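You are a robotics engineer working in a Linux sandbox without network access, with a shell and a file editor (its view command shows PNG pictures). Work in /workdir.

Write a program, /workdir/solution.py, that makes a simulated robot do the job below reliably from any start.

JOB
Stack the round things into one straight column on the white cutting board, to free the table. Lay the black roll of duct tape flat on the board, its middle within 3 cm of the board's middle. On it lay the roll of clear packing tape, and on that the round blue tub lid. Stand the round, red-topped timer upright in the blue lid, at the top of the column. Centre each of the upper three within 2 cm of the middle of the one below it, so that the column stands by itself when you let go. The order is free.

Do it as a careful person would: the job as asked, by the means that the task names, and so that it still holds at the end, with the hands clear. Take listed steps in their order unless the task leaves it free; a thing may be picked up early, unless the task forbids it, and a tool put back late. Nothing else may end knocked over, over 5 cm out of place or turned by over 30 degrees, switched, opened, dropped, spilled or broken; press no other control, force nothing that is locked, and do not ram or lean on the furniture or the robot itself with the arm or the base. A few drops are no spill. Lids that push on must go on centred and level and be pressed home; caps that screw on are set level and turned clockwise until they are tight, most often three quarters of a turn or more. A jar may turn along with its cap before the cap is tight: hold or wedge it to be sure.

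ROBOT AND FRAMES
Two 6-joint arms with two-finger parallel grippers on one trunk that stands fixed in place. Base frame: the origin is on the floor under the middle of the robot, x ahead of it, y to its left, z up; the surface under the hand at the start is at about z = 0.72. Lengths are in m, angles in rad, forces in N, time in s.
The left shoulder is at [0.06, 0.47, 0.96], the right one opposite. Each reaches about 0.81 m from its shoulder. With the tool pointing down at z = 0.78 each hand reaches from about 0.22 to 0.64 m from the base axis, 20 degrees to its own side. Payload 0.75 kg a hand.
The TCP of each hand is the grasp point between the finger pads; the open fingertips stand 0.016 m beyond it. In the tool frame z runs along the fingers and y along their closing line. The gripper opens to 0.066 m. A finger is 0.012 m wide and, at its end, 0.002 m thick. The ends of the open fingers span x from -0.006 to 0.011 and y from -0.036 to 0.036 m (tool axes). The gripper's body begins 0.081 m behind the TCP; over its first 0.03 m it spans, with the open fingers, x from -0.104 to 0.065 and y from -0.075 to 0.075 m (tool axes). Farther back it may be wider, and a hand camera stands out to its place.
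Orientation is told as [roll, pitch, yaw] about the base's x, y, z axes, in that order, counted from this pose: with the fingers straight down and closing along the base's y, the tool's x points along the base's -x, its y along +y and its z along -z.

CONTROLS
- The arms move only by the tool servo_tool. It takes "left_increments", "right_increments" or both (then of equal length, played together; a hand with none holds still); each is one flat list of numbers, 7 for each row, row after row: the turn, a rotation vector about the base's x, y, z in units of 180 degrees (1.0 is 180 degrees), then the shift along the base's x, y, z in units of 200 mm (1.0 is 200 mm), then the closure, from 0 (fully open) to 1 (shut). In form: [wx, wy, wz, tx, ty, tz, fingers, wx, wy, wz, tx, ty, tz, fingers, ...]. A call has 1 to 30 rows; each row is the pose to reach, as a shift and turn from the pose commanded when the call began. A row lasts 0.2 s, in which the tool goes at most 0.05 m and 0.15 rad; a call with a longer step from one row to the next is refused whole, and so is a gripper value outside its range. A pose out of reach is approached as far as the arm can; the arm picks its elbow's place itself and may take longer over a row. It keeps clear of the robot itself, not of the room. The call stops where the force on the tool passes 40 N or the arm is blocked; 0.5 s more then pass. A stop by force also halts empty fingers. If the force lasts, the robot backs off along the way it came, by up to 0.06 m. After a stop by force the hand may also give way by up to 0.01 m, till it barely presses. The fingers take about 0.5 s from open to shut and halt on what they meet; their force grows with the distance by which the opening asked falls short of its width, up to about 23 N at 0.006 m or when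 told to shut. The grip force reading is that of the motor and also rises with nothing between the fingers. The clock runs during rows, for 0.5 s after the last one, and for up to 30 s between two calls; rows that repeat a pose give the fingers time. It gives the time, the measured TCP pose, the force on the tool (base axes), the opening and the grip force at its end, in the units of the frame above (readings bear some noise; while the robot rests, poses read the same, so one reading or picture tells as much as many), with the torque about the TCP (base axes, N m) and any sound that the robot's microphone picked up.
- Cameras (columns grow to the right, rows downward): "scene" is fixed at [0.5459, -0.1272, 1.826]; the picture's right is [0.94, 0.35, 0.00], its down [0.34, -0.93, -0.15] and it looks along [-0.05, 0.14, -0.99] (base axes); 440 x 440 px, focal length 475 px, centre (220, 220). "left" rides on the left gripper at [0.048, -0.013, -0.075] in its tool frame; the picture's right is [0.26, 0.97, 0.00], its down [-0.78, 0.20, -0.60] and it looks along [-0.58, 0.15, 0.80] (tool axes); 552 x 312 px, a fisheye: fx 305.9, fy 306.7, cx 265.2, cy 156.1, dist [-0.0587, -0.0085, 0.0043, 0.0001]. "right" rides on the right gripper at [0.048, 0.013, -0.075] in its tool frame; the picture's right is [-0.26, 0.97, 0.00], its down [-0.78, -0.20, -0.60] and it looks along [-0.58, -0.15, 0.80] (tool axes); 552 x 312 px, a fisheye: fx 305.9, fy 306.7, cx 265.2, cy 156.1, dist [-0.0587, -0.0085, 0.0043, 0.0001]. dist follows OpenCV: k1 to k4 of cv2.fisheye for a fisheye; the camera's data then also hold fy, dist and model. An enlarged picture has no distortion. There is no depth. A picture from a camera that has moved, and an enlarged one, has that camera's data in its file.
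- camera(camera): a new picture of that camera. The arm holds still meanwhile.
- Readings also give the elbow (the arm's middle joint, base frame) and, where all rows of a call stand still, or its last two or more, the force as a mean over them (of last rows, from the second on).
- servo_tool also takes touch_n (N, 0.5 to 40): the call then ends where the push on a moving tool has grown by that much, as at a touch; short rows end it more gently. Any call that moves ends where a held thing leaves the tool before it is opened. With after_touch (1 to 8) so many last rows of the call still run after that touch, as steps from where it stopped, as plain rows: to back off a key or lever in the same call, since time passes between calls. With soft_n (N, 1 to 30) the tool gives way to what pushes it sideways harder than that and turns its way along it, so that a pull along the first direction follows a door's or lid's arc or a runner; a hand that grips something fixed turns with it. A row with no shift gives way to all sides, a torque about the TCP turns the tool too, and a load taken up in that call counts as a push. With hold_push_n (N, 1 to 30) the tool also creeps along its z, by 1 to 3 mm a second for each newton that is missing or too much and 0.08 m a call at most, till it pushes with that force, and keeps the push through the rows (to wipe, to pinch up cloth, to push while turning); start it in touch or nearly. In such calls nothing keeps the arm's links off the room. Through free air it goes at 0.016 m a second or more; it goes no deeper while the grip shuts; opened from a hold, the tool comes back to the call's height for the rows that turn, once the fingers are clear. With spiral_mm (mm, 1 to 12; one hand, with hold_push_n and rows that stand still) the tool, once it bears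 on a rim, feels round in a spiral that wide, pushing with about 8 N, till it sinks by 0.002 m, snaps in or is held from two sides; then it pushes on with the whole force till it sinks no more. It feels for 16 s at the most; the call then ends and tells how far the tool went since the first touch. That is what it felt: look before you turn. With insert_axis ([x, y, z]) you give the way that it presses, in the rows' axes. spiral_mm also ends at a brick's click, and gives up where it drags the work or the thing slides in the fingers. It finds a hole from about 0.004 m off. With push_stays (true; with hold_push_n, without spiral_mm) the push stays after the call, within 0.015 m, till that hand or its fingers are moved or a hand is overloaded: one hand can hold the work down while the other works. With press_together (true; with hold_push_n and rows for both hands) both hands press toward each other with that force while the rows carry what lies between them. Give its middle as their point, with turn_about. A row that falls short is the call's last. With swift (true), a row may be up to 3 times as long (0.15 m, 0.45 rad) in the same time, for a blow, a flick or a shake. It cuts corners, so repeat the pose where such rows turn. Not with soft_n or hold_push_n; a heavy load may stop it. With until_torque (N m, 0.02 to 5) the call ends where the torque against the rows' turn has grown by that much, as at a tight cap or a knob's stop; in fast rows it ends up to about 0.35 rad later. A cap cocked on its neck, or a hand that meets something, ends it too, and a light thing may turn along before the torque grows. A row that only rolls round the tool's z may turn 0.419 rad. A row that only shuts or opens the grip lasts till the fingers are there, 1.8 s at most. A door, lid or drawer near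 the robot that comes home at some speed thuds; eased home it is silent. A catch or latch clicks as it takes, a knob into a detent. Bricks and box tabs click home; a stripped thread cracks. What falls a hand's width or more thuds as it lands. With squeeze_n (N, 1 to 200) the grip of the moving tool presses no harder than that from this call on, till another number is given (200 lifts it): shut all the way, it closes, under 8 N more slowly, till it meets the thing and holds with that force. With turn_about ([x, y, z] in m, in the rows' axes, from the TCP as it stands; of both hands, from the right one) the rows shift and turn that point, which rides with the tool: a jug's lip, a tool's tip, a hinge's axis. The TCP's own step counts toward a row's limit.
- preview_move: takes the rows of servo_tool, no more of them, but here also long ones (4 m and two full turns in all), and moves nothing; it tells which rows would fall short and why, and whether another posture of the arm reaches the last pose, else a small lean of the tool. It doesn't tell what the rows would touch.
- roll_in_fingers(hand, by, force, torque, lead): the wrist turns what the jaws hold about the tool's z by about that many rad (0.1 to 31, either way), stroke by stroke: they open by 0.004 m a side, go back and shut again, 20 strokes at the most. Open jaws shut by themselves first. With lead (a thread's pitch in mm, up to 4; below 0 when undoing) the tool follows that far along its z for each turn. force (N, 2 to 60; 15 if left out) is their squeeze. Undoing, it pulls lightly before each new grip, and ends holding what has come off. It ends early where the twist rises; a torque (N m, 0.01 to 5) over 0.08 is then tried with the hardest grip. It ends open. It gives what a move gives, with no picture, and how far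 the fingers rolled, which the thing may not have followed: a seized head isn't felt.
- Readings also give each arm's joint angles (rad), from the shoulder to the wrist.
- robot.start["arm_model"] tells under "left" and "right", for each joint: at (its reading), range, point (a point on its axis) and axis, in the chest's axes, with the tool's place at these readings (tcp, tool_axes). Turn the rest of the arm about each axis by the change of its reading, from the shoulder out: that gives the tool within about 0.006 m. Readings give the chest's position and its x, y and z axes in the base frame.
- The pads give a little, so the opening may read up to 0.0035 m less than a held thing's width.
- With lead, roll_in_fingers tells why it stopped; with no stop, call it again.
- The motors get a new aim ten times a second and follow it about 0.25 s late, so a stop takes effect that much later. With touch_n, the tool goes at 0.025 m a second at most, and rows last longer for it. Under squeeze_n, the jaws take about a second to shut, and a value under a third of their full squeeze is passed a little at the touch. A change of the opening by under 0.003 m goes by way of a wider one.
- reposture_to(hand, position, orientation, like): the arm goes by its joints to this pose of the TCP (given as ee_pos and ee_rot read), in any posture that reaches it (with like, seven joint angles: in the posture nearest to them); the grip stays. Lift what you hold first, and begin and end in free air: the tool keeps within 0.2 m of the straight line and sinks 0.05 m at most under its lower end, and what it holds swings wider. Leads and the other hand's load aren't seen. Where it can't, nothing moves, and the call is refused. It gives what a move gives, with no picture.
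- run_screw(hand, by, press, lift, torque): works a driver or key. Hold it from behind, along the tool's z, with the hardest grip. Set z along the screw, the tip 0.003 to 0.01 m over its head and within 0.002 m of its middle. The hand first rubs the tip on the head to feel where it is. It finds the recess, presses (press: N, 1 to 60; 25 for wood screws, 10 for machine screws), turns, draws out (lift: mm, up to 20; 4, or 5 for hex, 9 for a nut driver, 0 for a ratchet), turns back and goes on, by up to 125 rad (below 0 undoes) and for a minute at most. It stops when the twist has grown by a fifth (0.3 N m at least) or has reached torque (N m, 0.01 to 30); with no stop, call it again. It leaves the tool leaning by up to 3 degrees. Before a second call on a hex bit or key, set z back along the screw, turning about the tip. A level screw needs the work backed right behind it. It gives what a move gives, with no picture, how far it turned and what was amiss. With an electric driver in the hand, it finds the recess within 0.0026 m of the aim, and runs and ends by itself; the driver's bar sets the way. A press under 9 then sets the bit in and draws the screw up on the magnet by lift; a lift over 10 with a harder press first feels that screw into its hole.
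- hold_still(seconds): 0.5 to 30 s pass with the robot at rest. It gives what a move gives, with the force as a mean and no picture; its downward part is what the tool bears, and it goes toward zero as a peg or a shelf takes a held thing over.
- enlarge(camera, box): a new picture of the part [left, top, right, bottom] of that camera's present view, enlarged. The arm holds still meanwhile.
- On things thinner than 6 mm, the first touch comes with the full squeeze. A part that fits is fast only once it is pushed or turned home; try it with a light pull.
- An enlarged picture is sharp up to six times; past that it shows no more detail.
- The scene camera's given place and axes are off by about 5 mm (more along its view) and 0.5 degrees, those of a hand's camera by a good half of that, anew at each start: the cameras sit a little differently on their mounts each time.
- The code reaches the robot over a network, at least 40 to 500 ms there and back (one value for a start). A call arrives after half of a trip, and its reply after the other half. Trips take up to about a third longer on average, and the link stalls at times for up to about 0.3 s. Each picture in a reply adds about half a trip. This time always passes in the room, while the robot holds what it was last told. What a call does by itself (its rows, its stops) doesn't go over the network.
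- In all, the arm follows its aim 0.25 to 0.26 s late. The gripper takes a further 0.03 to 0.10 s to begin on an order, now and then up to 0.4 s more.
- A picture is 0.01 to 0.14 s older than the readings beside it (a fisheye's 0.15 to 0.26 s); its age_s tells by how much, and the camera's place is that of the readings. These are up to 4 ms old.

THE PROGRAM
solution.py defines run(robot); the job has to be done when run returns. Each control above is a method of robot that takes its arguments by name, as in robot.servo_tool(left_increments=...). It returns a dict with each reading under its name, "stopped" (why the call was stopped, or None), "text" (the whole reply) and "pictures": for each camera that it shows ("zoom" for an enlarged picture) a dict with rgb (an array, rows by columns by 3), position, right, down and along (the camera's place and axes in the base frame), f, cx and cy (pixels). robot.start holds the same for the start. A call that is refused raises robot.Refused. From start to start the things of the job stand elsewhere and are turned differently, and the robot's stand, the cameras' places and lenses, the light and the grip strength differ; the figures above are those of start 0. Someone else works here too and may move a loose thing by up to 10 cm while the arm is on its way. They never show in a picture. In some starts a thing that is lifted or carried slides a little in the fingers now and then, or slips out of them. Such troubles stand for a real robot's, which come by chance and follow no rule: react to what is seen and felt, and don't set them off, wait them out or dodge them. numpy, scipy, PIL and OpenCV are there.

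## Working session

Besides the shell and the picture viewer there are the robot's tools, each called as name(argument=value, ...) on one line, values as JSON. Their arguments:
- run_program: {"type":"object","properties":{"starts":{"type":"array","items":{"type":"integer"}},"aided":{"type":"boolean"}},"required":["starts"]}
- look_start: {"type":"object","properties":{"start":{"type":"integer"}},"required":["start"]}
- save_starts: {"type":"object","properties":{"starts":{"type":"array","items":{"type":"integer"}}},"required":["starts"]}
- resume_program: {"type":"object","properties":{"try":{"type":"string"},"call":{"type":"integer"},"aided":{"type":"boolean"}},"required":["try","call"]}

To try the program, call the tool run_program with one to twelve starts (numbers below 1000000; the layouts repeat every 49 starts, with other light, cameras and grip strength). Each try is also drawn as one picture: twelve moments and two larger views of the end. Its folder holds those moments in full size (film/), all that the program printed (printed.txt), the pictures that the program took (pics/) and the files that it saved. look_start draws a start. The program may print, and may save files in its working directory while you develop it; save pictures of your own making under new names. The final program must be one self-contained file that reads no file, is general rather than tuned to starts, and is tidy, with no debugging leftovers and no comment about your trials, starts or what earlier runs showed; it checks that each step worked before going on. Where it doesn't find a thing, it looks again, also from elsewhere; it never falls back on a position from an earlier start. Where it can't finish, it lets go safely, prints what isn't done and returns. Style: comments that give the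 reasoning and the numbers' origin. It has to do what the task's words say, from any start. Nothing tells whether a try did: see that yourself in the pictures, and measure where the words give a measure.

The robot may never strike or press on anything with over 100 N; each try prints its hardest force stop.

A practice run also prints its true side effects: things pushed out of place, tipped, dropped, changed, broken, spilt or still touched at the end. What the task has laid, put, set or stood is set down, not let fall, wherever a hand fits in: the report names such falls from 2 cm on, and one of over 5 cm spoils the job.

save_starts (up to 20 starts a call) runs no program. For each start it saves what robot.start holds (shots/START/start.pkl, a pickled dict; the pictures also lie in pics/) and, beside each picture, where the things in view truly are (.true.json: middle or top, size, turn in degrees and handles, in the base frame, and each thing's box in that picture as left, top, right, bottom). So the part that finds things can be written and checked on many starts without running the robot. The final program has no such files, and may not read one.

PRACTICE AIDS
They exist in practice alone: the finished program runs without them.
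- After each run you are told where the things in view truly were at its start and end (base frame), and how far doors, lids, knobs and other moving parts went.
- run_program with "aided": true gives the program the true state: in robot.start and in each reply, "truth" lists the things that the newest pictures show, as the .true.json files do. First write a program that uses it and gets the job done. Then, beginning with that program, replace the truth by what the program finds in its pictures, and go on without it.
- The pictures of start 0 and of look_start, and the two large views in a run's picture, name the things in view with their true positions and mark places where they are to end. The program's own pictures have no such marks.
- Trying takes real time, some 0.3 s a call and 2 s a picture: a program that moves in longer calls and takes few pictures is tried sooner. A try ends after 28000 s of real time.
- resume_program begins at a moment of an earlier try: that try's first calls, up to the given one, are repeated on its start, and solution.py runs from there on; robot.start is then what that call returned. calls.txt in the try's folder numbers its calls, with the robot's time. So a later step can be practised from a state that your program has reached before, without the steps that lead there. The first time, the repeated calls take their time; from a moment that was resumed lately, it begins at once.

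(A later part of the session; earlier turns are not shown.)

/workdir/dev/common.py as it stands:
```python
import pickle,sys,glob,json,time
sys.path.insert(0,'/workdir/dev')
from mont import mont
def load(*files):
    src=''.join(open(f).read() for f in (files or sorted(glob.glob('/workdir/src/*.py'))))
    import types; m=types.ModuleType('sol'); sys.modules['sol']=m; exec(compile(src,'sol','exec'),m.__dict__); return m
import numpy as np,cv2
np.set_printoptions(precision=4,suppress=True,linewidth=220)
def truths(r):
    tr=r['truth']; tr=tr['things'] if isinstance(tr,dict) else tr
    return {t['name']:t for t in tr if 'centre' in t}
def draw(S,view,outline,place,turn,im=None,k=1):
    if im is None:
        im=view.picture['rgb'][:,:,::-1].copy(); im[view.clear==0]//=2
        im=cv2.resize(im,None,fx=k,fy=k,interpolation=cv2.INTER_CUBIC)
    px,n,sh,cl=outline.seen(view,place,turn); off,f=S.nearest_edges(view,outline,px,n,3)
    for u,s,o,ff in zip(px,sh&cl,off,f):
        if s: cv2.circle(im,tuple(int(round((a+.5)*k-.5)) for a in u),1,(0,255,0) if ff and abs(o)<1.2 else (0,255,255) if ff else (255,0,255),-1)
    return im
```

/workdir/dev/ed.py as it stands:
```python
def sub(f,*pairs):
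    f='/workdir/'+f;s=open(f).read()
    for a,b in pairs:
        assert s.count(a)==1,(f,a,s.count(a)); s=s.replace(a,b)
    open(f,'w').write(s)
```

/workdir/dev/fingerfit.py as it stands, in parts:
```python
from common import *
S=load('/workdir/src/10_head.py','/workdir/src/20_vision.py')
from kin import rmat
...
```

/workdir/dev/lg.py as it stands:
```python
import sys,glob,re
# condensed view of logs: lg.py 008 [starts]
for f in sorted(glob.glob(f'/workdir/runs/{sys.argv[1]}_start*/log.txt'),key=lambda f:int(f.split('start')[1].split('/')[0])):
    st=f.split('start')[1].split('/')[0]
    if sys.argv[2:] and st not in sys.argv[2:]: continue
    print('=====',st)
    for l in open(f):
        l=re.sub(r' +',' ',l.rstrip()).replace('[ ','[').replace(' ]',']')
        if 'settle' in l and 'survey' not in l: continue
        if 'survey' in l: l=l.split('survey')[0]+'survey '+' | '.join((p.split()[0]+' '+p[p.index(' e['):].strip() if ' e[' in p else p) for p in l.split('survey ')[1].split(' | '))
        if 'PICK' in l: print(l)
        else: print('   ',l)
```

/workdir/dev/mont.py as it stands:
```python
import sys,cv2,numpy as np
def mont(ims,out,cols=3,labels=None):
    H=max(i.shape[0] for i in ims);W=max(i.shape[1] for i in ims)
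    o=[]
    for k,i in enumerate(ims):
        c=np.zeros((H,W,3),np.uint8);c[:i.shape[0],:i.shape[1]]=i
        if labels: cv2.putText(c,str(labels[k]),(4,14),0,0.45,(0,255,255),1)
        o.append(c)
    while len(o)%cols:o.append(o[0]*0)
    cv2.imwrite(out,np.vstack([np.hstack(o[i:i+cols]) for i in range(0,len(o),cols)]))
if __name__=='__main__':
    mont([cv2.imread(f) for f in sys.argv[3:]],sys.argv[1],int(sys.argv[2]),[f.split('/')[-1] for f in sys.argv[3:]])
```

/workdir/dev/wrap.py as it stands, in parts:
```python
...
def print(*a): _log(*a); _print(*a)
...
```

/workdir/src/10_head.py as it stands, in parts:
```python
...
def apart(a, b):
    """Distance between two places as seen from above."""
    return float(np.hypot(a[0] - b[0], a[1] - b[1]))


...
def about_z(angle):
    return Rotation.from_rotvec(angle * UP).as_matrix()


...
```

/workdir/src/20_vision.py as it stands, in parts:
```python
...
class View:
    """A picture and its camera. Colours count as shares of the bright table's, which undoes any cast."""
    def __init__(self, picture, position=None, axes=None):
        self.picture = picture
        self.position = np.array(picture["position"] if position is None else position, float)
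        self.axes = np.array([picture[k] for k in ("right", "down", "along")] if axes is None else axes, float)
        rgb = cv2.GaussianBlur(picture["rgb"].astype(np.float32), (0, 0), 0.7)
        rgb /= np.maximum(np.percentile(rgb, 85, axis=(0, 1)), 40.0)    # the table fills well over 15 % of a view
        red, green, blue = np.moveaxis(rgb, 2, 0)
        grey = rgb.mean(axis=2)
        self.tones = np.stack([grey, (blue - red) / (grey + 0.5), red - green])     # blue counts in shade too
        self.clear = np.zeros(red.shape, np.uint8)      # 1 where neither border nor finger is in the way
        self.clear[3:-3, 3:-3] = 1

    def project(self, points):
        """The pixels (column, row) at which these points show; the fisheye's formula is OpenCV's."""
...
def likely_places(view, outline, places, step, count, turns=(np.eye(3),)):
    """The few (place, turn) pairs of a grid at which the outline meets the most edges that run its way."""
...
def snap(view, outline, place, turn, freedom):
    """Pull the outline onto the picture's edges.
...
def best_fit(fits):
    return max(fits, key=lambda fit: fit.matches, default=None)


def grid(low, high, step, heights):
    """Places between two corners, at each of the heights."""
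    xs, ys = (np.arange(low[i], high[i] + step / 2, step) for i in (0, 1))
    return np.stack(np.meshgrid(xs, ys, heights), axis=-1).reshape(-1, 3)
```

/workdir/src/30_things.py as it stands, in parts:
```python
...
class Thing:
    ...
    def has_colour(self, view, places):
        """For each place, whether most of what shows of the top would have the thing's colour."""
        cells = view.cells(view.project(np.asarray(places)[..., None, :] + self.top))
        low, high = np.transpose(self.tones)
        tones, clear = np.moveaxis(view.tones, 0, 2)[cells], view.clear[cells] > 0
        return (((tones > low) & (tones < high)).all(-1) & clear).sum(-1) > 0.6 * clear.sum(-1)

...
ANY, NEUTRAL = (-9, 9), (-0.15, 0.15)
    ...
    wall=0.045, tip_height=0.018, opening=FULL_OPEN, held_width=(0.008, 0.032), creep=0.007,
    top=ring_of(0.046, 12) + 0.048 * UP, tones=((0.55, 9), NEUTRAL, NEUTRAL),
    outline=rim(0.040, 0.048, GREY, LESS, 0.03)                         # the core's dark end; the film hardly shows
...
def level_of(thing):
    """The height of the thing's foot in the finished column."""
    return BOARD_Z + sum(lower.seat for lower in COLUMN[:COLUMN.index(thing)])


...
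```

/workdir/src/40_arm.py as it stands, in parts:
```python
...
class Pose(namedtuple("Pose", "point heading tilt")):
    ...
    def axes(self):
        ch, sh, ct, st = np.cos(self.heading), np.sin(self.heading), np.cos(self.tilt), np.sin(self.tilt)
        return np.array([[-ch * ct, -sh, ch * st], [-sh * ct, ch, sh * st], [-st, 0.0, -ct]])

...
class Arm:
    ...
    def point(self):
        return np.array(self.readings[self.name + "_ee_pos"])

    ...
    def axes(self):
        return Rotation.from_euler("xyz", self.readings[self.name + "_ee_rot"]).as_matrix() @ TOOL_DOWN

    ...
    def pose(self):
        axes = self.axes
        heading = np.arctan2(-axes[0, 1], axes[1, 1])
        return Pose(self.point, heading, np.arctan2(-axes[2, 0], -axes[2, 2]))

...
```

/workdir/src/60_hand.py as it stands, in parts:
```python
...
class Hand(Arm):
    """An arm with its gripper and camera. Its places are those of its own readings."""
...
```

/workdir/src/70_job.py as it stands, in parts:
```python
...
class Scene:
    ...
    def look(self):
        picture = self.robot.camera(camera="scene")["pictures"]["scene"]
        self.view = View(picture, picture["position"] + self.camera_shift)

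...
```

```bash
cd /workdir && cat dev/show.py | head -30; python dev/lg.py 023 9827 | cut -c1-230 | grep -v "settle" | sed -n 20,33p;  python dev/lg.py 023 49028 | cut -c1-200 | grep -v "settle" | sed -n 8,15p; python dev/lg.py 023 4909 | cut -c1-200 | grep -v "settle" | grep -B4 -A5 "does not show"
```

```text
# show.py RUN_DIR first last [cols]: montage of the program's pictures between two calls
import sys; sys.path.insert(0,'/workdir/dev')
from common import *
start,P=pickle.load(open(f'/workdir/runs/{sys.argv[1]}/pics.pkl','rb'))
a,b=int(sys.argv[2]),int(sys.argv[3])
ims,labels=[],[]
for n,k,held,r in P:
    if a<=n<=b:
        for name,p in r['pictures'].items():
            im=p['rgb'][:,:,::-1]; s=312/im.shape[0]; im=cv2.resize(im,None,fx=s,fy=s,interpolation=cv2.INTER_AREA)
            ims.append(im); labels.append(f'{n} {name}')
mont(ims,'/tmp/show.png',int(sys.argv[4]) if sys.argv[4:] else 3,labels)
    [58 94] droop 0.0 w 14.5 tcp-true [-0.1 -40.1 31.2] tilt 2
    [60 97] droop 0.0 (kept) w 14.5 tcp-true [-1.1 -39.3 30.5] tilt 2
    [71 108] feel True [-2.2 -3.2 -4.7 -2.4 -2.7 -0.3 -0.9 -1.6 -0.2 0.]
    [71 108] down at [1. 0.1 -6.4] w 14.7
    [87 136] survey duct e[8. 4. 0.5] l1/0 off1 | pack e[-11.1 27.4 0.5] l0/0 off187 | tub e[7.8 3.3 0.] l1/0 off398 | time e[6.9 3.8 0.] l1/0 off129 | board [479. -107.]
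[87 136] PICK packing tape right cost 0.62 tilt 0.22 side -1 h 1.31->0.61 [330.9 -0.6 731.5] -> [487. -104. 779.5] want [5.2 -45. 35.4]
    [89 143] sight d [-2.3 -7.3 1.] e [0.7 -3.8 1.5]
    [94 149] sight d [-0.9 1.3 2.8] e [-0.1 -2.5 4.3]
    [98 156] gripped w 14.0 tcp-true [-4.4 -47. 39.5] F 33.5
    [100 157] droop 1.6 w 14.0 tcp-true [-3.9 -46.5 39.6] tilt 2
    [103 160] droop 0.0 w 14.0 tcp-true [-4.7 -46.2 39.] tilt 1
    [107 165] droop 1.5 w 14.0 tcp-true [-3.6 -47.7 38.2] tilt 2
    [116 174] feel True [-3.1 -4.2 -2.3 -1.7 -0.5 -1.1 0. -0.1]
    [116 174] down at [-0.1 0.7 2.] w 14.0
    [21 43] droop 2.2 w 19.4 tcp-true [0.8 -56.5 38.5] tilt 3
    [22 48] STOP stopped in row 14 (left hand): the held thing left the tool; the commanded pose is now the measured one
    [22 48] Looking again after this: stopped in row 14 (left hand): the held thing left the tool; the commanded pose is now the measured one.
    [30 56] survey duct e[0.9 17.1 0.] l1/0 off301 | pack e[-1. 15.8 0.] l1/0 off210 | tub e[7.6 14.3 0.] l1/0 off737 | time e[6.7 11.7 0.] l1/0 off243 | board [556. -13.]
[30 56] PICK duct tape left cost 1.09 tilt 0.82 side 1 h -1.13->-0.44 [559.9 303.1 720.] -> [558.4 2.6 731.5] want [12. 48. 40.1]
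    [32 67] sight d [-16.4 10.1 -4.] e [-8.6 -2.4 -4.]
    [37 75] Looking again after this: the left hand's camera does not show the duct tape where it was.
    [43 81] survey duct e[0.9 17.1 0.] l1/0 off301 | pack e[-1. 15.7 0.] l1/0 off210 | tub e[7.6 14.4 0.] l1/0 off737 | time e[6.7 11.7 0.] l1/0 off243 | board [556. -13.]
    [57 102] down at [1. -3. 10.7] w 18.6
    [66 116] survey duct e[5.2 -5. 0.5] l2/0 off15 | pack e[5. -3.7 0.] l0/0 off398 | tub e[7.6 -7.3 0.] l1/0 off678 | time e[6.2 -6.5 0.] l1/0 off144 | board [529. -29.]
[66 116] PICK packing tape left cost 0.97 tilt 0.67 side 1 h -1.48->-0.52 [375. 315.3 720.] -> [536.2 -49. 779.5] want [12. 45. 35.5]
    [68 125] sight d [5.4 -4.6 -2.9] e [1.1 -1.8 -2.9]
    [70 129] Looking again after this: the left hand's camera does not show the packing tape where it was.
    [76 136] survey duct e[5.2 -5. 0.5] l2/0 off15 | pack e[5. -3.7 0.] l0/0 off398 | tub e[7.6 -7.2 0.] l1/0 off678 | time e[6.2 -6.5 0.] l1/0 off144 | board [529. -29.]
[76 136] PICK packing tape left cost 1.00 tilt 0.67 side -1 h 0.61->-1.13 [375. 315.3 720.] -> [536.2 -49. 779.5] want [12. -45. 35.5]
    [78 144] sight d [4.1 -1.7 -0.6] e [-0.2 1. -0.6]
    [82 150] sight d [-0.6 -4.2 1.] e [-0.8 -3.1 0.4]
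    [85 157] gripped w 17.4 tcp-true [2.6 -47.8 35.1] F 29.9
```

```bash
cd /workdir && python - <<'EOF'
import sys; sys.path.insert(0,'/workdir/dev')
from common import *
ims=[];labels=[]
for run,a,b in (('023_start9827',76,87),('023_start49028',35,37),('023_start4909',69,70)):
    start,P=pickle.load(open(f'/workdir/runs/{run}/pics.pkl','rb'))
    for n,k,held,r in P:
        if a<=n<=b:
            for name,p in r['pictures'].items():
                im=p['rgb'][:,:,::-1]; s=260/im.shape[0]; im=cv2.resize(im,None,fx=s,fy=s,interpolation=cv2.INTER_AREA)
                ims.append(im); labels.append(f'{run[9:]} {n} {name}')
print(labels)
mont(ims,'/tmp/show.png',4,labels)
EOF
```

```text
['9827 76 scene', '9827 77 zoom', '9827 78 zoom', '9827 79 zoom', '9827 80 zoom', '9827 81 zoom', '9827 82 zoom', '9827 83 zoom', '9827 85 left', '9827 87 zoom', '49028 37 left', '4909 70 left']
```

View /tmp/show.png

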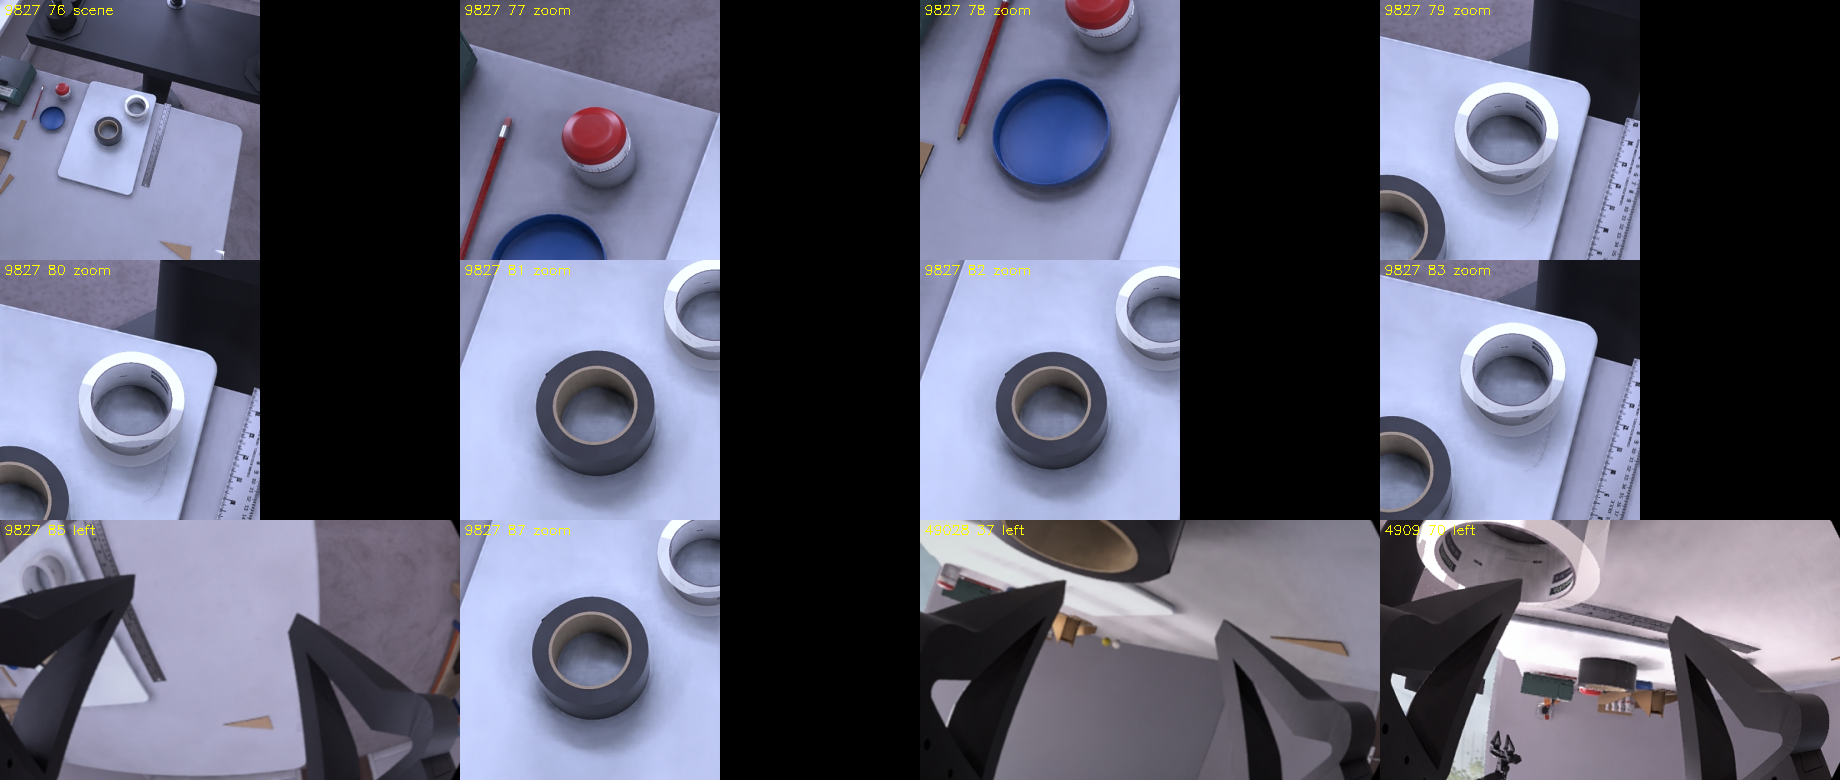

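```bash
cd /workdir && cat > dev/margins.py <<'EOF'
# margins of the fits on stored pictures: python margins.py 012 013 ...
from common import *
from multiprocessing import Pool
S=load()
NAMES = {'duct tape': 'duct tape', 'packing tape': 'packing tape roll', 'tub lid': 'tub lid', 'timer': 'kitchen timer'}
def one(run):
    start,P=pickle.load(open(run+'/pics.pkl','rb')); T={}; out=[]; done=set()
    for n,k,held,r in P:
        if r.get('truth'): T.update(truths(r))
        if k!='enlarge': continue
        v=S.View(r['pictures']['zoom'])
        for t in S.COLUMN:
            tr=T.get(NAMES[t.name])
            if not tr: continue
            c=np.array(tr['centre']); foot=c-[0,0,tr['size'][2]/2]
            px=v.project(foot+t.height*S.UP); h,w=v.clear.shape
            if np.hypot(px[0]-w/2,px[1]-h/2)>0.2*w: continue
            if any(S.apart(np.array(o['centre']),c)<0.05 and o['centre'][2]>c[2]+0.005 for nm,o in T.items() if nm in NAMES.values()): continue
            if abs(foot[2]-S.level_of(t))>0.004 and foot[2]>0.735: continue
            key=(t.name,*np.round(c,2))
            if key in done: continue
            done.add(key)
            places=S.grid(foot-0.04,foot+0.04,0.003,[foot[2]])
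            fits=[S.snap(v,t.outline,*s,np.array([0.01,0.01,0.01,0.03,0.03,0])) for s in S.likely_places(v,t.outline,places,0.003,2)]
            f=S.best_fit(fits)
            cells=v.cells(v.project(f.place+t.top)); tones=np.moveaxis(v.tones,0,2)[cells]
            out.append((run[-12:].split('start')[-1],n,t.name,f.support,bool(t.has_colour(v,f.place)),np.percentile(tones,35,axis=0),np.percentile(tones,65,axis=0)))
    return out
if __name__=='__main__':
    runs=[r for a in sys.argv[1:] for r in sorted(glob.glob(f'/workdir/runs/{a}_*'))]
    with Pool(2) as p: res=sum(p.map(one,runs),[])
    for t in S.COLUMN:
        R=[r for r in res if r[2]==t.name]; print(t.name,len(R),t.tones)
        print('  support',[(r[0],r[1],round(r[3],2)) for r in sorted(R,key=lambda r:r[3])[:5]],'no colour',[(r[0],r[1]) for r in R if not r[4]])
        for i,nm in enumerate(('grey','blue','red')):
            print('  ',nm,'low',[(r[0],round(float(r[5][i]),2)) for r in sorted(R,key=lambda r:r[5][i])[:3]],'high',[(r[0],round(float(r[6][i]),2)) for r in sorted(R,key=lambda r:-r[6][i])[:3]])
EOF
cd dev; time OMP_NUM_THREADS=1 python margins.py 013 014 023
```

```text
duct tape 89 ((0, 0.68), (-0.15, 0.15), (-0.15, 0.15))
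  support [('990', 46, np.float64(0.9)), ('34', 41, np.float64(0.91)), ('32', 41, np.float64(0.95)), ('4925', 45, np.float64(0.95)), ('1040', 7, np.float64(0.98))] no colour []
   grey low [('49028', 0.17), ('4925', 0.18), ('4909', 0.2)] high [('490033', 0.4), ('990', 0.39), ('35', 0.39)]
   blue low [('940', -0.03), ('9818', -0.02), ('9818', -0.02)] high [('49028', 0.06), ('4909', 0.04), ('4909', 0.04)]
   red low [('49028', -0.01), ('49028', -0.01), ('38', -0.01)] high [('9818', 0.02), ('9818', 0.02), ('940', 0.02)]
packing tape 92 ((0.55, 9), (-0.15, 0.15), (-0.15, 0.15))
  support [('540', 82, np.float64(0.86)), ('29', 89, np.float64(0.95)), ('35', 136, np.float64(0.95)), ('49001', 150, np.float64(0.95)), ('490018', 125, np.float64(0.95))] no colour [('9827', 79)]
   grey low [('34', 0.61), ('35', 0.62), ('940', 0.64)] high [('4916', 1.37), ('4916', 1.36), ('4916', 1.35)]
   blue low [('9827', -0.16), ('740', -0.07), ('36', -0.06)] high [('4916', 0.02), ('36', 0.01), ('36', 0.01)]
   red low [('36', -0.08), ('4916', -0.06), ('1040', -0.04)] high [('36', 0.06), ('9827', 0.04), ('740', 0.03)]
tub lid 72 ((-9, 9), (0.15, 9), (-9, 9))
  support [('4920', 5, np.float64(0.9)), ('490003', 5, np.float64(0.9)), ('29', 5, np.float64(0.9)), ('4925', 5, np.float64(0.9)), ('32', 5, np.float64(0.91))] no colour []
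   grey low [('4925', 0.19), ('490003', 0.2), ('49028', 0.23)] high [('9827', 0.58), ('38', 0.56), ('990', 0.54)]
   blue low [('35', 0.26), ('4925', 0.27), ('9818', 0.28)] high [('31', 0.51), ('36', 0.47), ('490003', 0.47)]
   red low [('31', -0.21), ('36', -0.17), ('36', -0.17)] high [('9818', -0.07), ('890', -0.07), ('4925', -0.07)]
timer 69 ((-9, 9), (-9, 9), (0.25, 9))
  support [('4909', 188, np.float64(0.86)), ('49028', 4, np.float64(0.91)), ('740', 159, np.float64(0.93)), ('30', 4, np.float64(0.95)), ('36', 223, np.float64(0.95))] no colour []
   grey low [('49028', 0.28), ('4925', 0.29), ('4909', 0.31)] high [('890', 0.67), ('49001', 0.67), ('35', 0.66)]
   blue low [('36', -0.85), ('36', -0.8), ('490003', -0.8)] high [('890', -0.36), ('890', -0.39), ('49001', -0.44)]
   red low [('4925', 0.42), ('890', 0.43), ('49001', 0.46)] high [('36', 0.84), ('4916', 0.81), ('490003', 0.8)]
real	1m15.863s
user	1m42.756s
sys	0m31.565s
```

```bash
cd /workdir/dev && python - <<'EOF'
from ed import sub
sub('src/20_vision.py',
('''        rgb /= np.maximum(np.percentile(rgb, 85, axis=(0, 1)), 40.0)    # the table fills well over 15 % of a view
        red, green, blue = np.moveaxis(rgb, 2, 0)
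        grey = rgb.mean(axis=2)
''','''        table = np.maximum(np.percentile(rgb, 85, axis=(0, 1)), 40.0)   # it fills well over 15 % of a view
        grey = (rgb / table).mean(axis=2)
        # All channels are cut off where the first one is, or blown-out white would take on a colour.
        red, green, blue = np.moveaxis(np.minimum(rgb / table, 255 / table.max()), 2, 0)
'''))
sub('src/30_things.py',('tones=((0.55, 9), NEUTRAL','tones=((0.48, 9), NEUTRAL'))
EOF
cat > margins_hand.py <<'EOF'
from common import *
from multiprocessing import Pool
S=load()
NAMES = {'duct tape': 'duct tape', 'packing tape': 'packing tape roll', 'tub lid': 'tub lid', 'timer': 'kitchen timer'}
class R: pass
def one(run):
    start,P=pickle.load(open(run+'/pics.pkl','rb')); T={}; out=[]
    rb=R(); rb.start=start; rd=dict(start); H={c:S.Hand(rb,c,rd,[]) for c in ('left','right')}
    for n,k,held,r in P:
        if r.get('truth'): T.update(truths(r))
        if k!='camera' or held: continue
        c=list(r['pictures'])[0]
        if c=='scene': continue
        rd.update(r); h=H[c]; rb.camera=lambda camera: r
        if not 0.02<h.width: continue
        v=h.look()
        ds={t:np.linalg.norm(np.array(T[NAMES[t.name]]['centre'])-(h.point+0.05*h.axes[:,2])) for t in S.COLUMN if NAMES[t.name] in T}
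        t=min(ds,key=ds.get)
        if ds[t]>0.13: continue
        tr=T[NAMES[t.name]]; foot=np.array(tr['centre'])-[0,0,tr['size'][2]/2]
        near=h.point[2]-foot[2]<t.height+0.06
        places=S.grid(foot-0.02,foot+0.02,0.004,foot[2]+np.array([-0.009,0,0.009]))
        fits=[S.snap(v,t.outline,*s,S.HAND_FREEDOM) for s in S.likely_places(v,t.outline,places,0.004,3)]
        f=S.best_fit(fits)
        if f is None: continue
        cells=v.cells(v.project(f.place+t.top)); tones=np.moveaxis(v.tones,0,2)[cells][v.clear[cells]>0]
        if not len(tones): tones=np.full((1,3),np.nan)
        side=np.sign(((h.point-foot)@S.about_z(h.pose.heading))[1])*h.side
        out.append((run.split('start')[-1],n,t.name,round(float(f.support),2),bool(t.has_colour(v,f.place)),np.percentile(tones,35,axis=0),np.percentile(tones,65,axis=0),round(float(f.in_view),2),round(float(h.pose.tilt),2),int(side),bool(near),float(S.apart(f.place,foot))))
    return out
if __name__=='__main__':
    runs=[r for a in sys.argv[1:] for r in sorted(glob.glob(f'/workdir/runs/{a}_*'))]
    with Pool(2) as p: res=sum(p.map(one,runs),[])
    pickle.dump(res,open('/tmp/mh.pkl','wb'))
    for t in S.COLUMN:
        R=[r for r in res if r[2]==t.name]; print(t.name,len(R),t.tones)
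        print('  support',[(r[0],r[1],r[3],r[7],r[8]) for r in sorted(R,key=lambda r:r[3])[:6]],'no colour',[(r[0],r[1]) for r in R if not r[4]])
        print('  in view',[(r[0],r[1],r[7],r[8],r[9]) for r in sorted(R,key=lambda r:r[7])[:8]])
        R=[r for r in R if r[3]>0.7 and not np.isnan(r[5][0])]
        for i,nm in enumerate(('grey','blue','red')):
            print('  ',nm,'low',[(r[0],round(float(r[5][i]),2)) for r in sorted(R,key=lambda r:r[5][i])[:3]],'high',[(r[0],round(float(r[6][i]),2)) for r in sorted(R,key=lambda r:-r[6][i])[:3]])
EOF
export OMP_NUM_THREADS=1; python margins.py 013 014 023 | sed 's/np.float64//g'; time python margins_hand.py 013 014 023
```

```text
duct tape 89 ((0, 0.68), (-0.15, 0.15), (-0.15, 0.15))
  support [('990', 46, (0.9)), ('34', 41, (0.91)), ('32', 41, (0.95)), ('4925', 45, (0.95)), ('1040', 7, (0.98))] no colour []
   grey low [('49028', 0.17), ('4925', 0.18), ('4909', 0.2)] high [('490033', 0.4), ('990', 0.39), ('35', 0.39)]
   blue low [('940', -0.03), ('9818', -0.02), ('9818', -0.02)] high [('49028', 0.06), ('4909', 0.04), ('4909', 0.04)]
   red low [('49028', -0.01), ('49028', -0.01), ('38', -0.01)] high [('9818', 0.02), ('9818', 0.02), ('940', 0.02)]
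packing tape 92 ((0.48, 9), (-0.15, 0.15), (-0.15, 0.15))
  support [('540', 82, (0.86)), ('29', 89, (0.95)), ('35', 136, (0.95)), ('49001', 150, (0.95)), ('490018', 125, (0.95))] no colour []
   grey low [('34', 0.61), ('35', 0.62), ('940', 0.64)] high [('4916', 1.37), ('4916', 1.36), ('4916', 1.35)]
   blue low [('740', -0.07), ('36', -0.06), ('49025', -0.05)] high [('890', 0.01), ('49028', 0.01), ('38', 0.0)]
   red low [('4916', -0.02), ('490003', -0.02), ('4916', -0.02)] high [('36', 0.06), ('740', 0.03), ('31', 0.03)]
tub lid 72 ((-9, 9), (0.15, 9), (-9, 9))
  support [('4920', 5, (0.9)), ('490003', 5, (0.9)), ('29', 5, (0.9)), ('4925', 5, (0.9)), ('32', 5, (0.91))] no colour []
   grey low [('4925', 0.19), ('490003', 0.2), ('49028', 0.23)] high [('9827', 0.58), ('38', 0.56), ('990', 0.54)]
   blue low [('35', 0.26), ('4925', 0.27), ('9818', 0.28)] high [('31', 0.51), ('36', 0.47), ('490003', 0.47)]
   red low [('31', -0.21), ('36', -0.17), ('36', -0.17)] high [('9818', -0.07), ('890', -0.07), ('4925', -0.07)]
timer 69 ((-9, 9), (-9, 9), (0.25, 9))
  support [('4909', 188, (0.86)), ('49028', 4, (0.91)), ('740', 159, (0.93)), ('30', 4, (0.95)), ('36', 223, (0.95))] no colour []
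   grey low [('49028', 0.28), ('4925', 0.29), ('4909', 0.31)] high [('890', 0.67), ('49001', 0.67), ('35', 0.66)]
   blue low [('36', -0.85), ('36', -0.8), ('490003', -0.8)] high [('890', -0.36), ('890', -0.39), ('49001', -0.44)]
   red low [('4925', 0.42), ('890', 0.43), ('49001', 0.46)] high [('36', 0.84), ('4916', 0.81), ('490003', 0.8)]
duct tape 0 ((0, 0.68), (-0.15, 0.15), (-0.15, 0.15))
  support [] no colour []
  in view []
   grey low [] high []
   blue low [] high []
   red low [] high []
packing tape 3 ((0.48, 9), (-0.15, 0.15), (-0.15, 0.15))
  support [('9827', 159, 0.47, 0.27, -0.01), ('9827', 126, 1.0, 1.0, -0.01), ('9827', 128, 1.0, 0.54, -0.01)] no colour []
  in view [('9827', 159, 0.27, -0.01, -1), ('9827', 128, 0.54, -0.01, -1), ('9827', 126, 1.0, -0.01, -1)]
   grey low [('9827', 0.97), ('9827', 0.97)] high [('9827', 1.01), ('9827', 1.0)]
   blue low [('9827', -0.02), ('9827', -0.02)] high [('9827', -0.01), ('9827', -0.02)]
   red low [('9827', 0.0), ('9827', 0.01)] high [('9827', 0.01), ('9827', 0.01)]
tub lid 2 ((-9, 9), (0.15, 9), (-9, 9))
  support [('30', 158, 0.0, 0.0, -0.01), ('32', 198, 0.0, 0.0, -0.01)] no colour [('30', 158), ('32', 198)]
  in view [('30', 158, 0.0, -0.01, 1), ('32', 198, 0.0, -0.01, 1)]
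   grey low [] high []
   blue low [] high []
   red low [] high []
timer 0 ((-9, 9), (-9, 9), (0.25, 9))
  support [] no colour []
  in view []
   grey low [] high []
   blue low [] high []
   red low [] high []
real	0m21.606s
user	0m31.691s
sys	0m4.252s
```

```bash
cd /workdir/dev && python - <<'EOF'
from ed import sub
sub('dev/margins_hand.py',
('''        rd.update(r); h=H[c]; rb.camera=lambda camera: r
        if not 0.02<h.width: continue
''','''        h=H[c]; rb.camera=lambda camera: r; p=r['pictures'][c]
        ax=np.array([p[k] for k in ("right","down","along")]).T@h.camera_axes
        rd[c+'_ee_pos']=p['position']-ax@h.camera_place; rd[c+'_ee_rot']=S.Rotation.from_matrix(ax@S.TOOL_DOWN).as_euler('xyz')
'''))
EOF
export OMP_NUM_THREADS=1; time python margins_hand.py 013 014 023
```

```text
duct tape 129 ((0, 0.68), (-0.15, 0.15), (-0.15, 0.15))
  support [('49028', 13, 0.92, 0.77, 0.6), ('49028', 16, 0.92, 0.8, 0.6), ('35', 28, 0.95, 0.84, 0.82), ('49028', 37, 0.95, 0.72, 0.82), ('38', 14, 0.96, 0.79, 0.6), ('35', 31, 0.97, 0.77, 0.82)] no colour [('49028', 37)]
  in view [('4916', 12, 0.34, 0.23, 1), ('33', 14, 0.36, 0.22, 1), ('49028', 91, 0.43, 0.52, 1), ('590', 14, 0.46, 0.3, 1), ('9818', 53, 0.49, 0.22, 1), ('49001', 52, 0.5, 0.3, 1), ('34', 12, 0.52, 0.3, 1), ('590', 29, 0.52, 0.22, 1)]
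   grey low [('49028', 0.21), ('49028', 0.21), ('49028', 0.22)] high [('49028', 0.75), ('1040', 0.43), ('590', 0.42)]
   blue low [('690', -0.04), ('690', -0.04), ('4916', -0.02)] high [('49028', 0.07), ('4916', 0.07), ('4916', 0.06)]
   red low [('49028', -0.02), ('4916', -0.01), ('4916', -0.01)] high [('4916', 0.04), ('690', 0.04), ('4916', 0.04)]
packing tape 124 ((0.48, 9), (-0.15, 0.15), (-0.15, 0.15))
  support [('49028', 139, 0.49, 0.62, 0.68), ('590', 103, 0.58, 0.55, 0.22), ('990', 100, 0.61, 0.55, 0.22), ('49028', 141, 0.61, 0.64, 0.68), ('540', 90, 0.63, 0.54, 0.3), ('49001', 120, 0.63, 0.54, 0.38)] no colour []
  in view [('490003', 47, 0.46, 0.23, 1), ('36', 85, 0.5, 0.23, 1), ('49025', 118, 0.5, 0.22, 1), ('9818', 100, 0.5, 0.22, 1), ('30', 87, 0.52, 0.23, 1), ('33', 56, 0.52, 0.22, 1), ('33', 76, 0.52, 0.29, 1), ('640', 87, 0.52, 0.3, 1)]
   grey low [('490', 0.84), ('490', 0.86), ('33', 0.89)] high [('29', 1.3), ('4916', 1.29), ('36', 1.29)]
   blue low [('890', -0.05), ('36', -0.04), ('32', -0.04)] high [('38', 0.03), ('740', 0.03), ('490018', 0.02)]
   red low [('4909', -0.06), ('490003', -0.05), ('29', -0.05)] high [('990', 0.03), ('590', 0.03), ('490018', 0.03)]
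tub lid 83 ((-9, 9), (0.15, 9), (-9, 9))
  support [('29', 130, 0.86, 0.76, 0.52), ('490', 86, 0.95, 0.55, 0.3), ('37', 84, 0.96, 0.57, 0.3), ('29', 91, 1.0, 0.94, 0.38), ('29', 95, 1.0, 0.74, 0.38), ('29', 126, 1.0, 0.86, 0.41)] no colour []
  in view [('490033', 83, 0.46, 0.31, 1), ('990', 169, 0.49, 0.22, 1), ('30', 122, 0.51, 0.23, 1), ('1040', 97, 0.51, 0.23, 1), ('31', 92, 0.53, 0.3, 1), ('49001', 157, 0.53, 0.37, 1), ('1040', 100, 0.54, 0.22, 1), ('490', 83, 0.54, 0.3, 1)]
   grey low [('36', 0.22), ('31', 0.24), ('36', 0.25)] high [('34', 0.59), ('1040', 0.56), ('1040', 0.55)]
   blue low [('9827', 0.34), ('4916', 0.34), ('890', 0.34)] high [('31', 0.57), ('31', 0.56), ('490033', 0.55)]
   red low [('31', -0.23), ('31', -0.23), ('38', -0.21)] high [('4916', -0.09), ('4916', -0.09), ('36', -0.09)]
timer 78 ((-9, 9), (-9, 9), (0.25, 9))
  support [('790', 122, 0.82, 1.0, 0.6), ('790', 124, 0.84, 1.0, 0.6), ('49028', 217, 0.84, 1.0, 0.68), ('29', 201, 0.86, 1.0, 0.6), ('36', 194, 0.91, 1.0, 0.15), ('34', 218, 0.93, 1.0, 0.22)] no colour []
  in view [('29', 163, 1.0, 0.24, 1), ('29', 168, 1.0, 0.22, 1), ('29', 196, 1.0, 0.41, -1), ('29', 201, 1.0, 0.6, 1), ('30', 158, 1.0, 0.23, 1), ('30', 163, 1.0, 0.23, 1), ('31', 129, 1.0, 0.38, -1), ('31', 131, 1.0, 0.38, -1)]
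   grey low [('4925', 0.25), ('29', 0.38), ('4925', 0.38)] high [('490', 1.02), ('490', 0.86), ('490', 0.84)]
   blue low [('36', -0.86), ('49028', -0.85), ('940', -0.82)] high [('490', -0.18), ('34', -0.25), ('490', -0.28)]
   red low [('490', 0.3), ('4909', 0.33), ('34', 0.34)] high [('49028', 0.86), ('36', 0.83), ('36', 0.79)]
real	1m39.232s
user	2m51.044s
sys	0m3.257s
```

```bash
cd /workdir/dev && python - <<'EOF'
from common import *
res=pickle.load(open('/tmp/mh.pkl','rb'))
R=sorted([r for r in res if r[2]=='packing tape'],key=lambda r:r[3]); print([(r[0],r[1],r[3],r[8]) for r in R[:22]])
S=load()
class Rb: pass
ims=[];labels=[]
for run,n0 in (('023_start49028',139),('014_start590',103),('014_start540',90),('023_start4909',70)):
    start,P=pickle.load(open(f'/workdir/runs/{run}/pics.pkl','rb')); T={}
    rb=Rb(); rb.start=start; rd=dict(start)
    for n,k,held,r in P:
        if r.get('truth'): T.update(truths(r))
        if n==n0: break
    c=list(r['pictures'])[0]; h=S.Hand(rb,c,rd,[]); rb.camera=lambda camera: r; p=r['pictures'][c]
    ax=np.array([p[k] for k in ("right","down","along")]).T@h.camera_axes
    rd[c+'_ee_pos']=p['position']-ax@h.camera_place; rd[c+'_ee_rot']=S.Rotation.from_matrix(ax@S.TOOL_DOWN).as_euler('xyz')
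    v=h.look(); t=S.PACKING_TAPE; tr=T['packing tape roll']; foot=np.array(tr['centre'])-[0,0,.024]
    places=S.grid(foot-0.02,foot+0.02,0.004,foot[2]+np.array([-0.009,0,0.009]))
    fits=[S.snap(v,t.outline,*s,S.HAND_FREEDOM) for s in S.likely_places(v,t.outline,places,0.004,3)]
    fits.sort(key=lambda f:-f.matches)
    for f in fits: print(run,n0,np.round((f.place-foot)*1000,1),round(np.degrees(np.arccos(f.turn[2,2])),1),round(f.support,2),round(f.in_view,2),f.matches)
    for f in fits[:2]:
        ims.append(draw(S,v,t.outline,f.place,f.turn,k=2)[:420,:800]); labels.append(f'{run} {f.support:.2f}')
mont(ims,'/tmp/show.png',2,labels)
EOF
```

```text
[('49028', 139, 0.49, 0.68), ('590', 103, 0.58, 0.22), ('990', 100, 0.61, 0.22), ('49028', 141, 0.61, 0.68), ('540', 90, 0.63, 0.3), ('49001', 120, 0.63, 0.38), ('29', 51, 0.71, 0.52), ('490', 49, 0.71, 0.37), ('36', 119, 0.73, 0.22), ('490003', 82, 0.73, 0.38), ('29', 49, 0.74, 0.53), ('49025', 84, 0.75, 0.23), ('640', 52, 0.78, 0.22), ('490003', 94, 0.82, 0.3), ('940', 48, 0.83, 0.68), ('940', 51, 0.83, 0.67), ('4925', 87, 0.83, 0.22), ('38', 46, 0.84, 0.4), ('740', 50, 0.84, 0.6), ('4909', 70, 0.84, 0.67), ('29', 59, 0.86, 0.4), ('540', 51, 0.89, 0.22)]
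023_start49028 139 [-16.8  13.3  -9. ] 4.5 0.49 0.62 39
023_start49028 139 [ 19.4 -28.7   4.3] 2.0 0.25 0.64 31
023_start49028 139 [  6.4 -27.6 -10.5] 4.0 0.09 0.77 25
014_start590 103 [ 5.9 -0.9 -6.1] 2.4 0.58 0.55 77
014_start590 103 [ 1.2 -0.1 -0.8] 0.4 1.0 0.5 66
014_start590 103 [ 1.2 -0.1 -0.8] 0.3 1.0 0.5 65
014_start540 90 [ 3.4 -2.6 -4.9] 1.2 0.63 0.54 73
014_start540 90 [ 1.4 -4.  -2.5] 1.0 1.0 0.55 71
014_start540 90 [ -3.5 -16.   13.4] 3.7 0.1 0.55 30
023_start4909 70 [-7.2 -4.9 -1.3] 2.3 0.84 0.66 77
023_start4909 70 [ -4.1 -16.3  -8.4] 1.3 0.68 0.71 60
023_start4909 70 [4.8 4.5 9.1] 3.7 0.41 0.7 39
```

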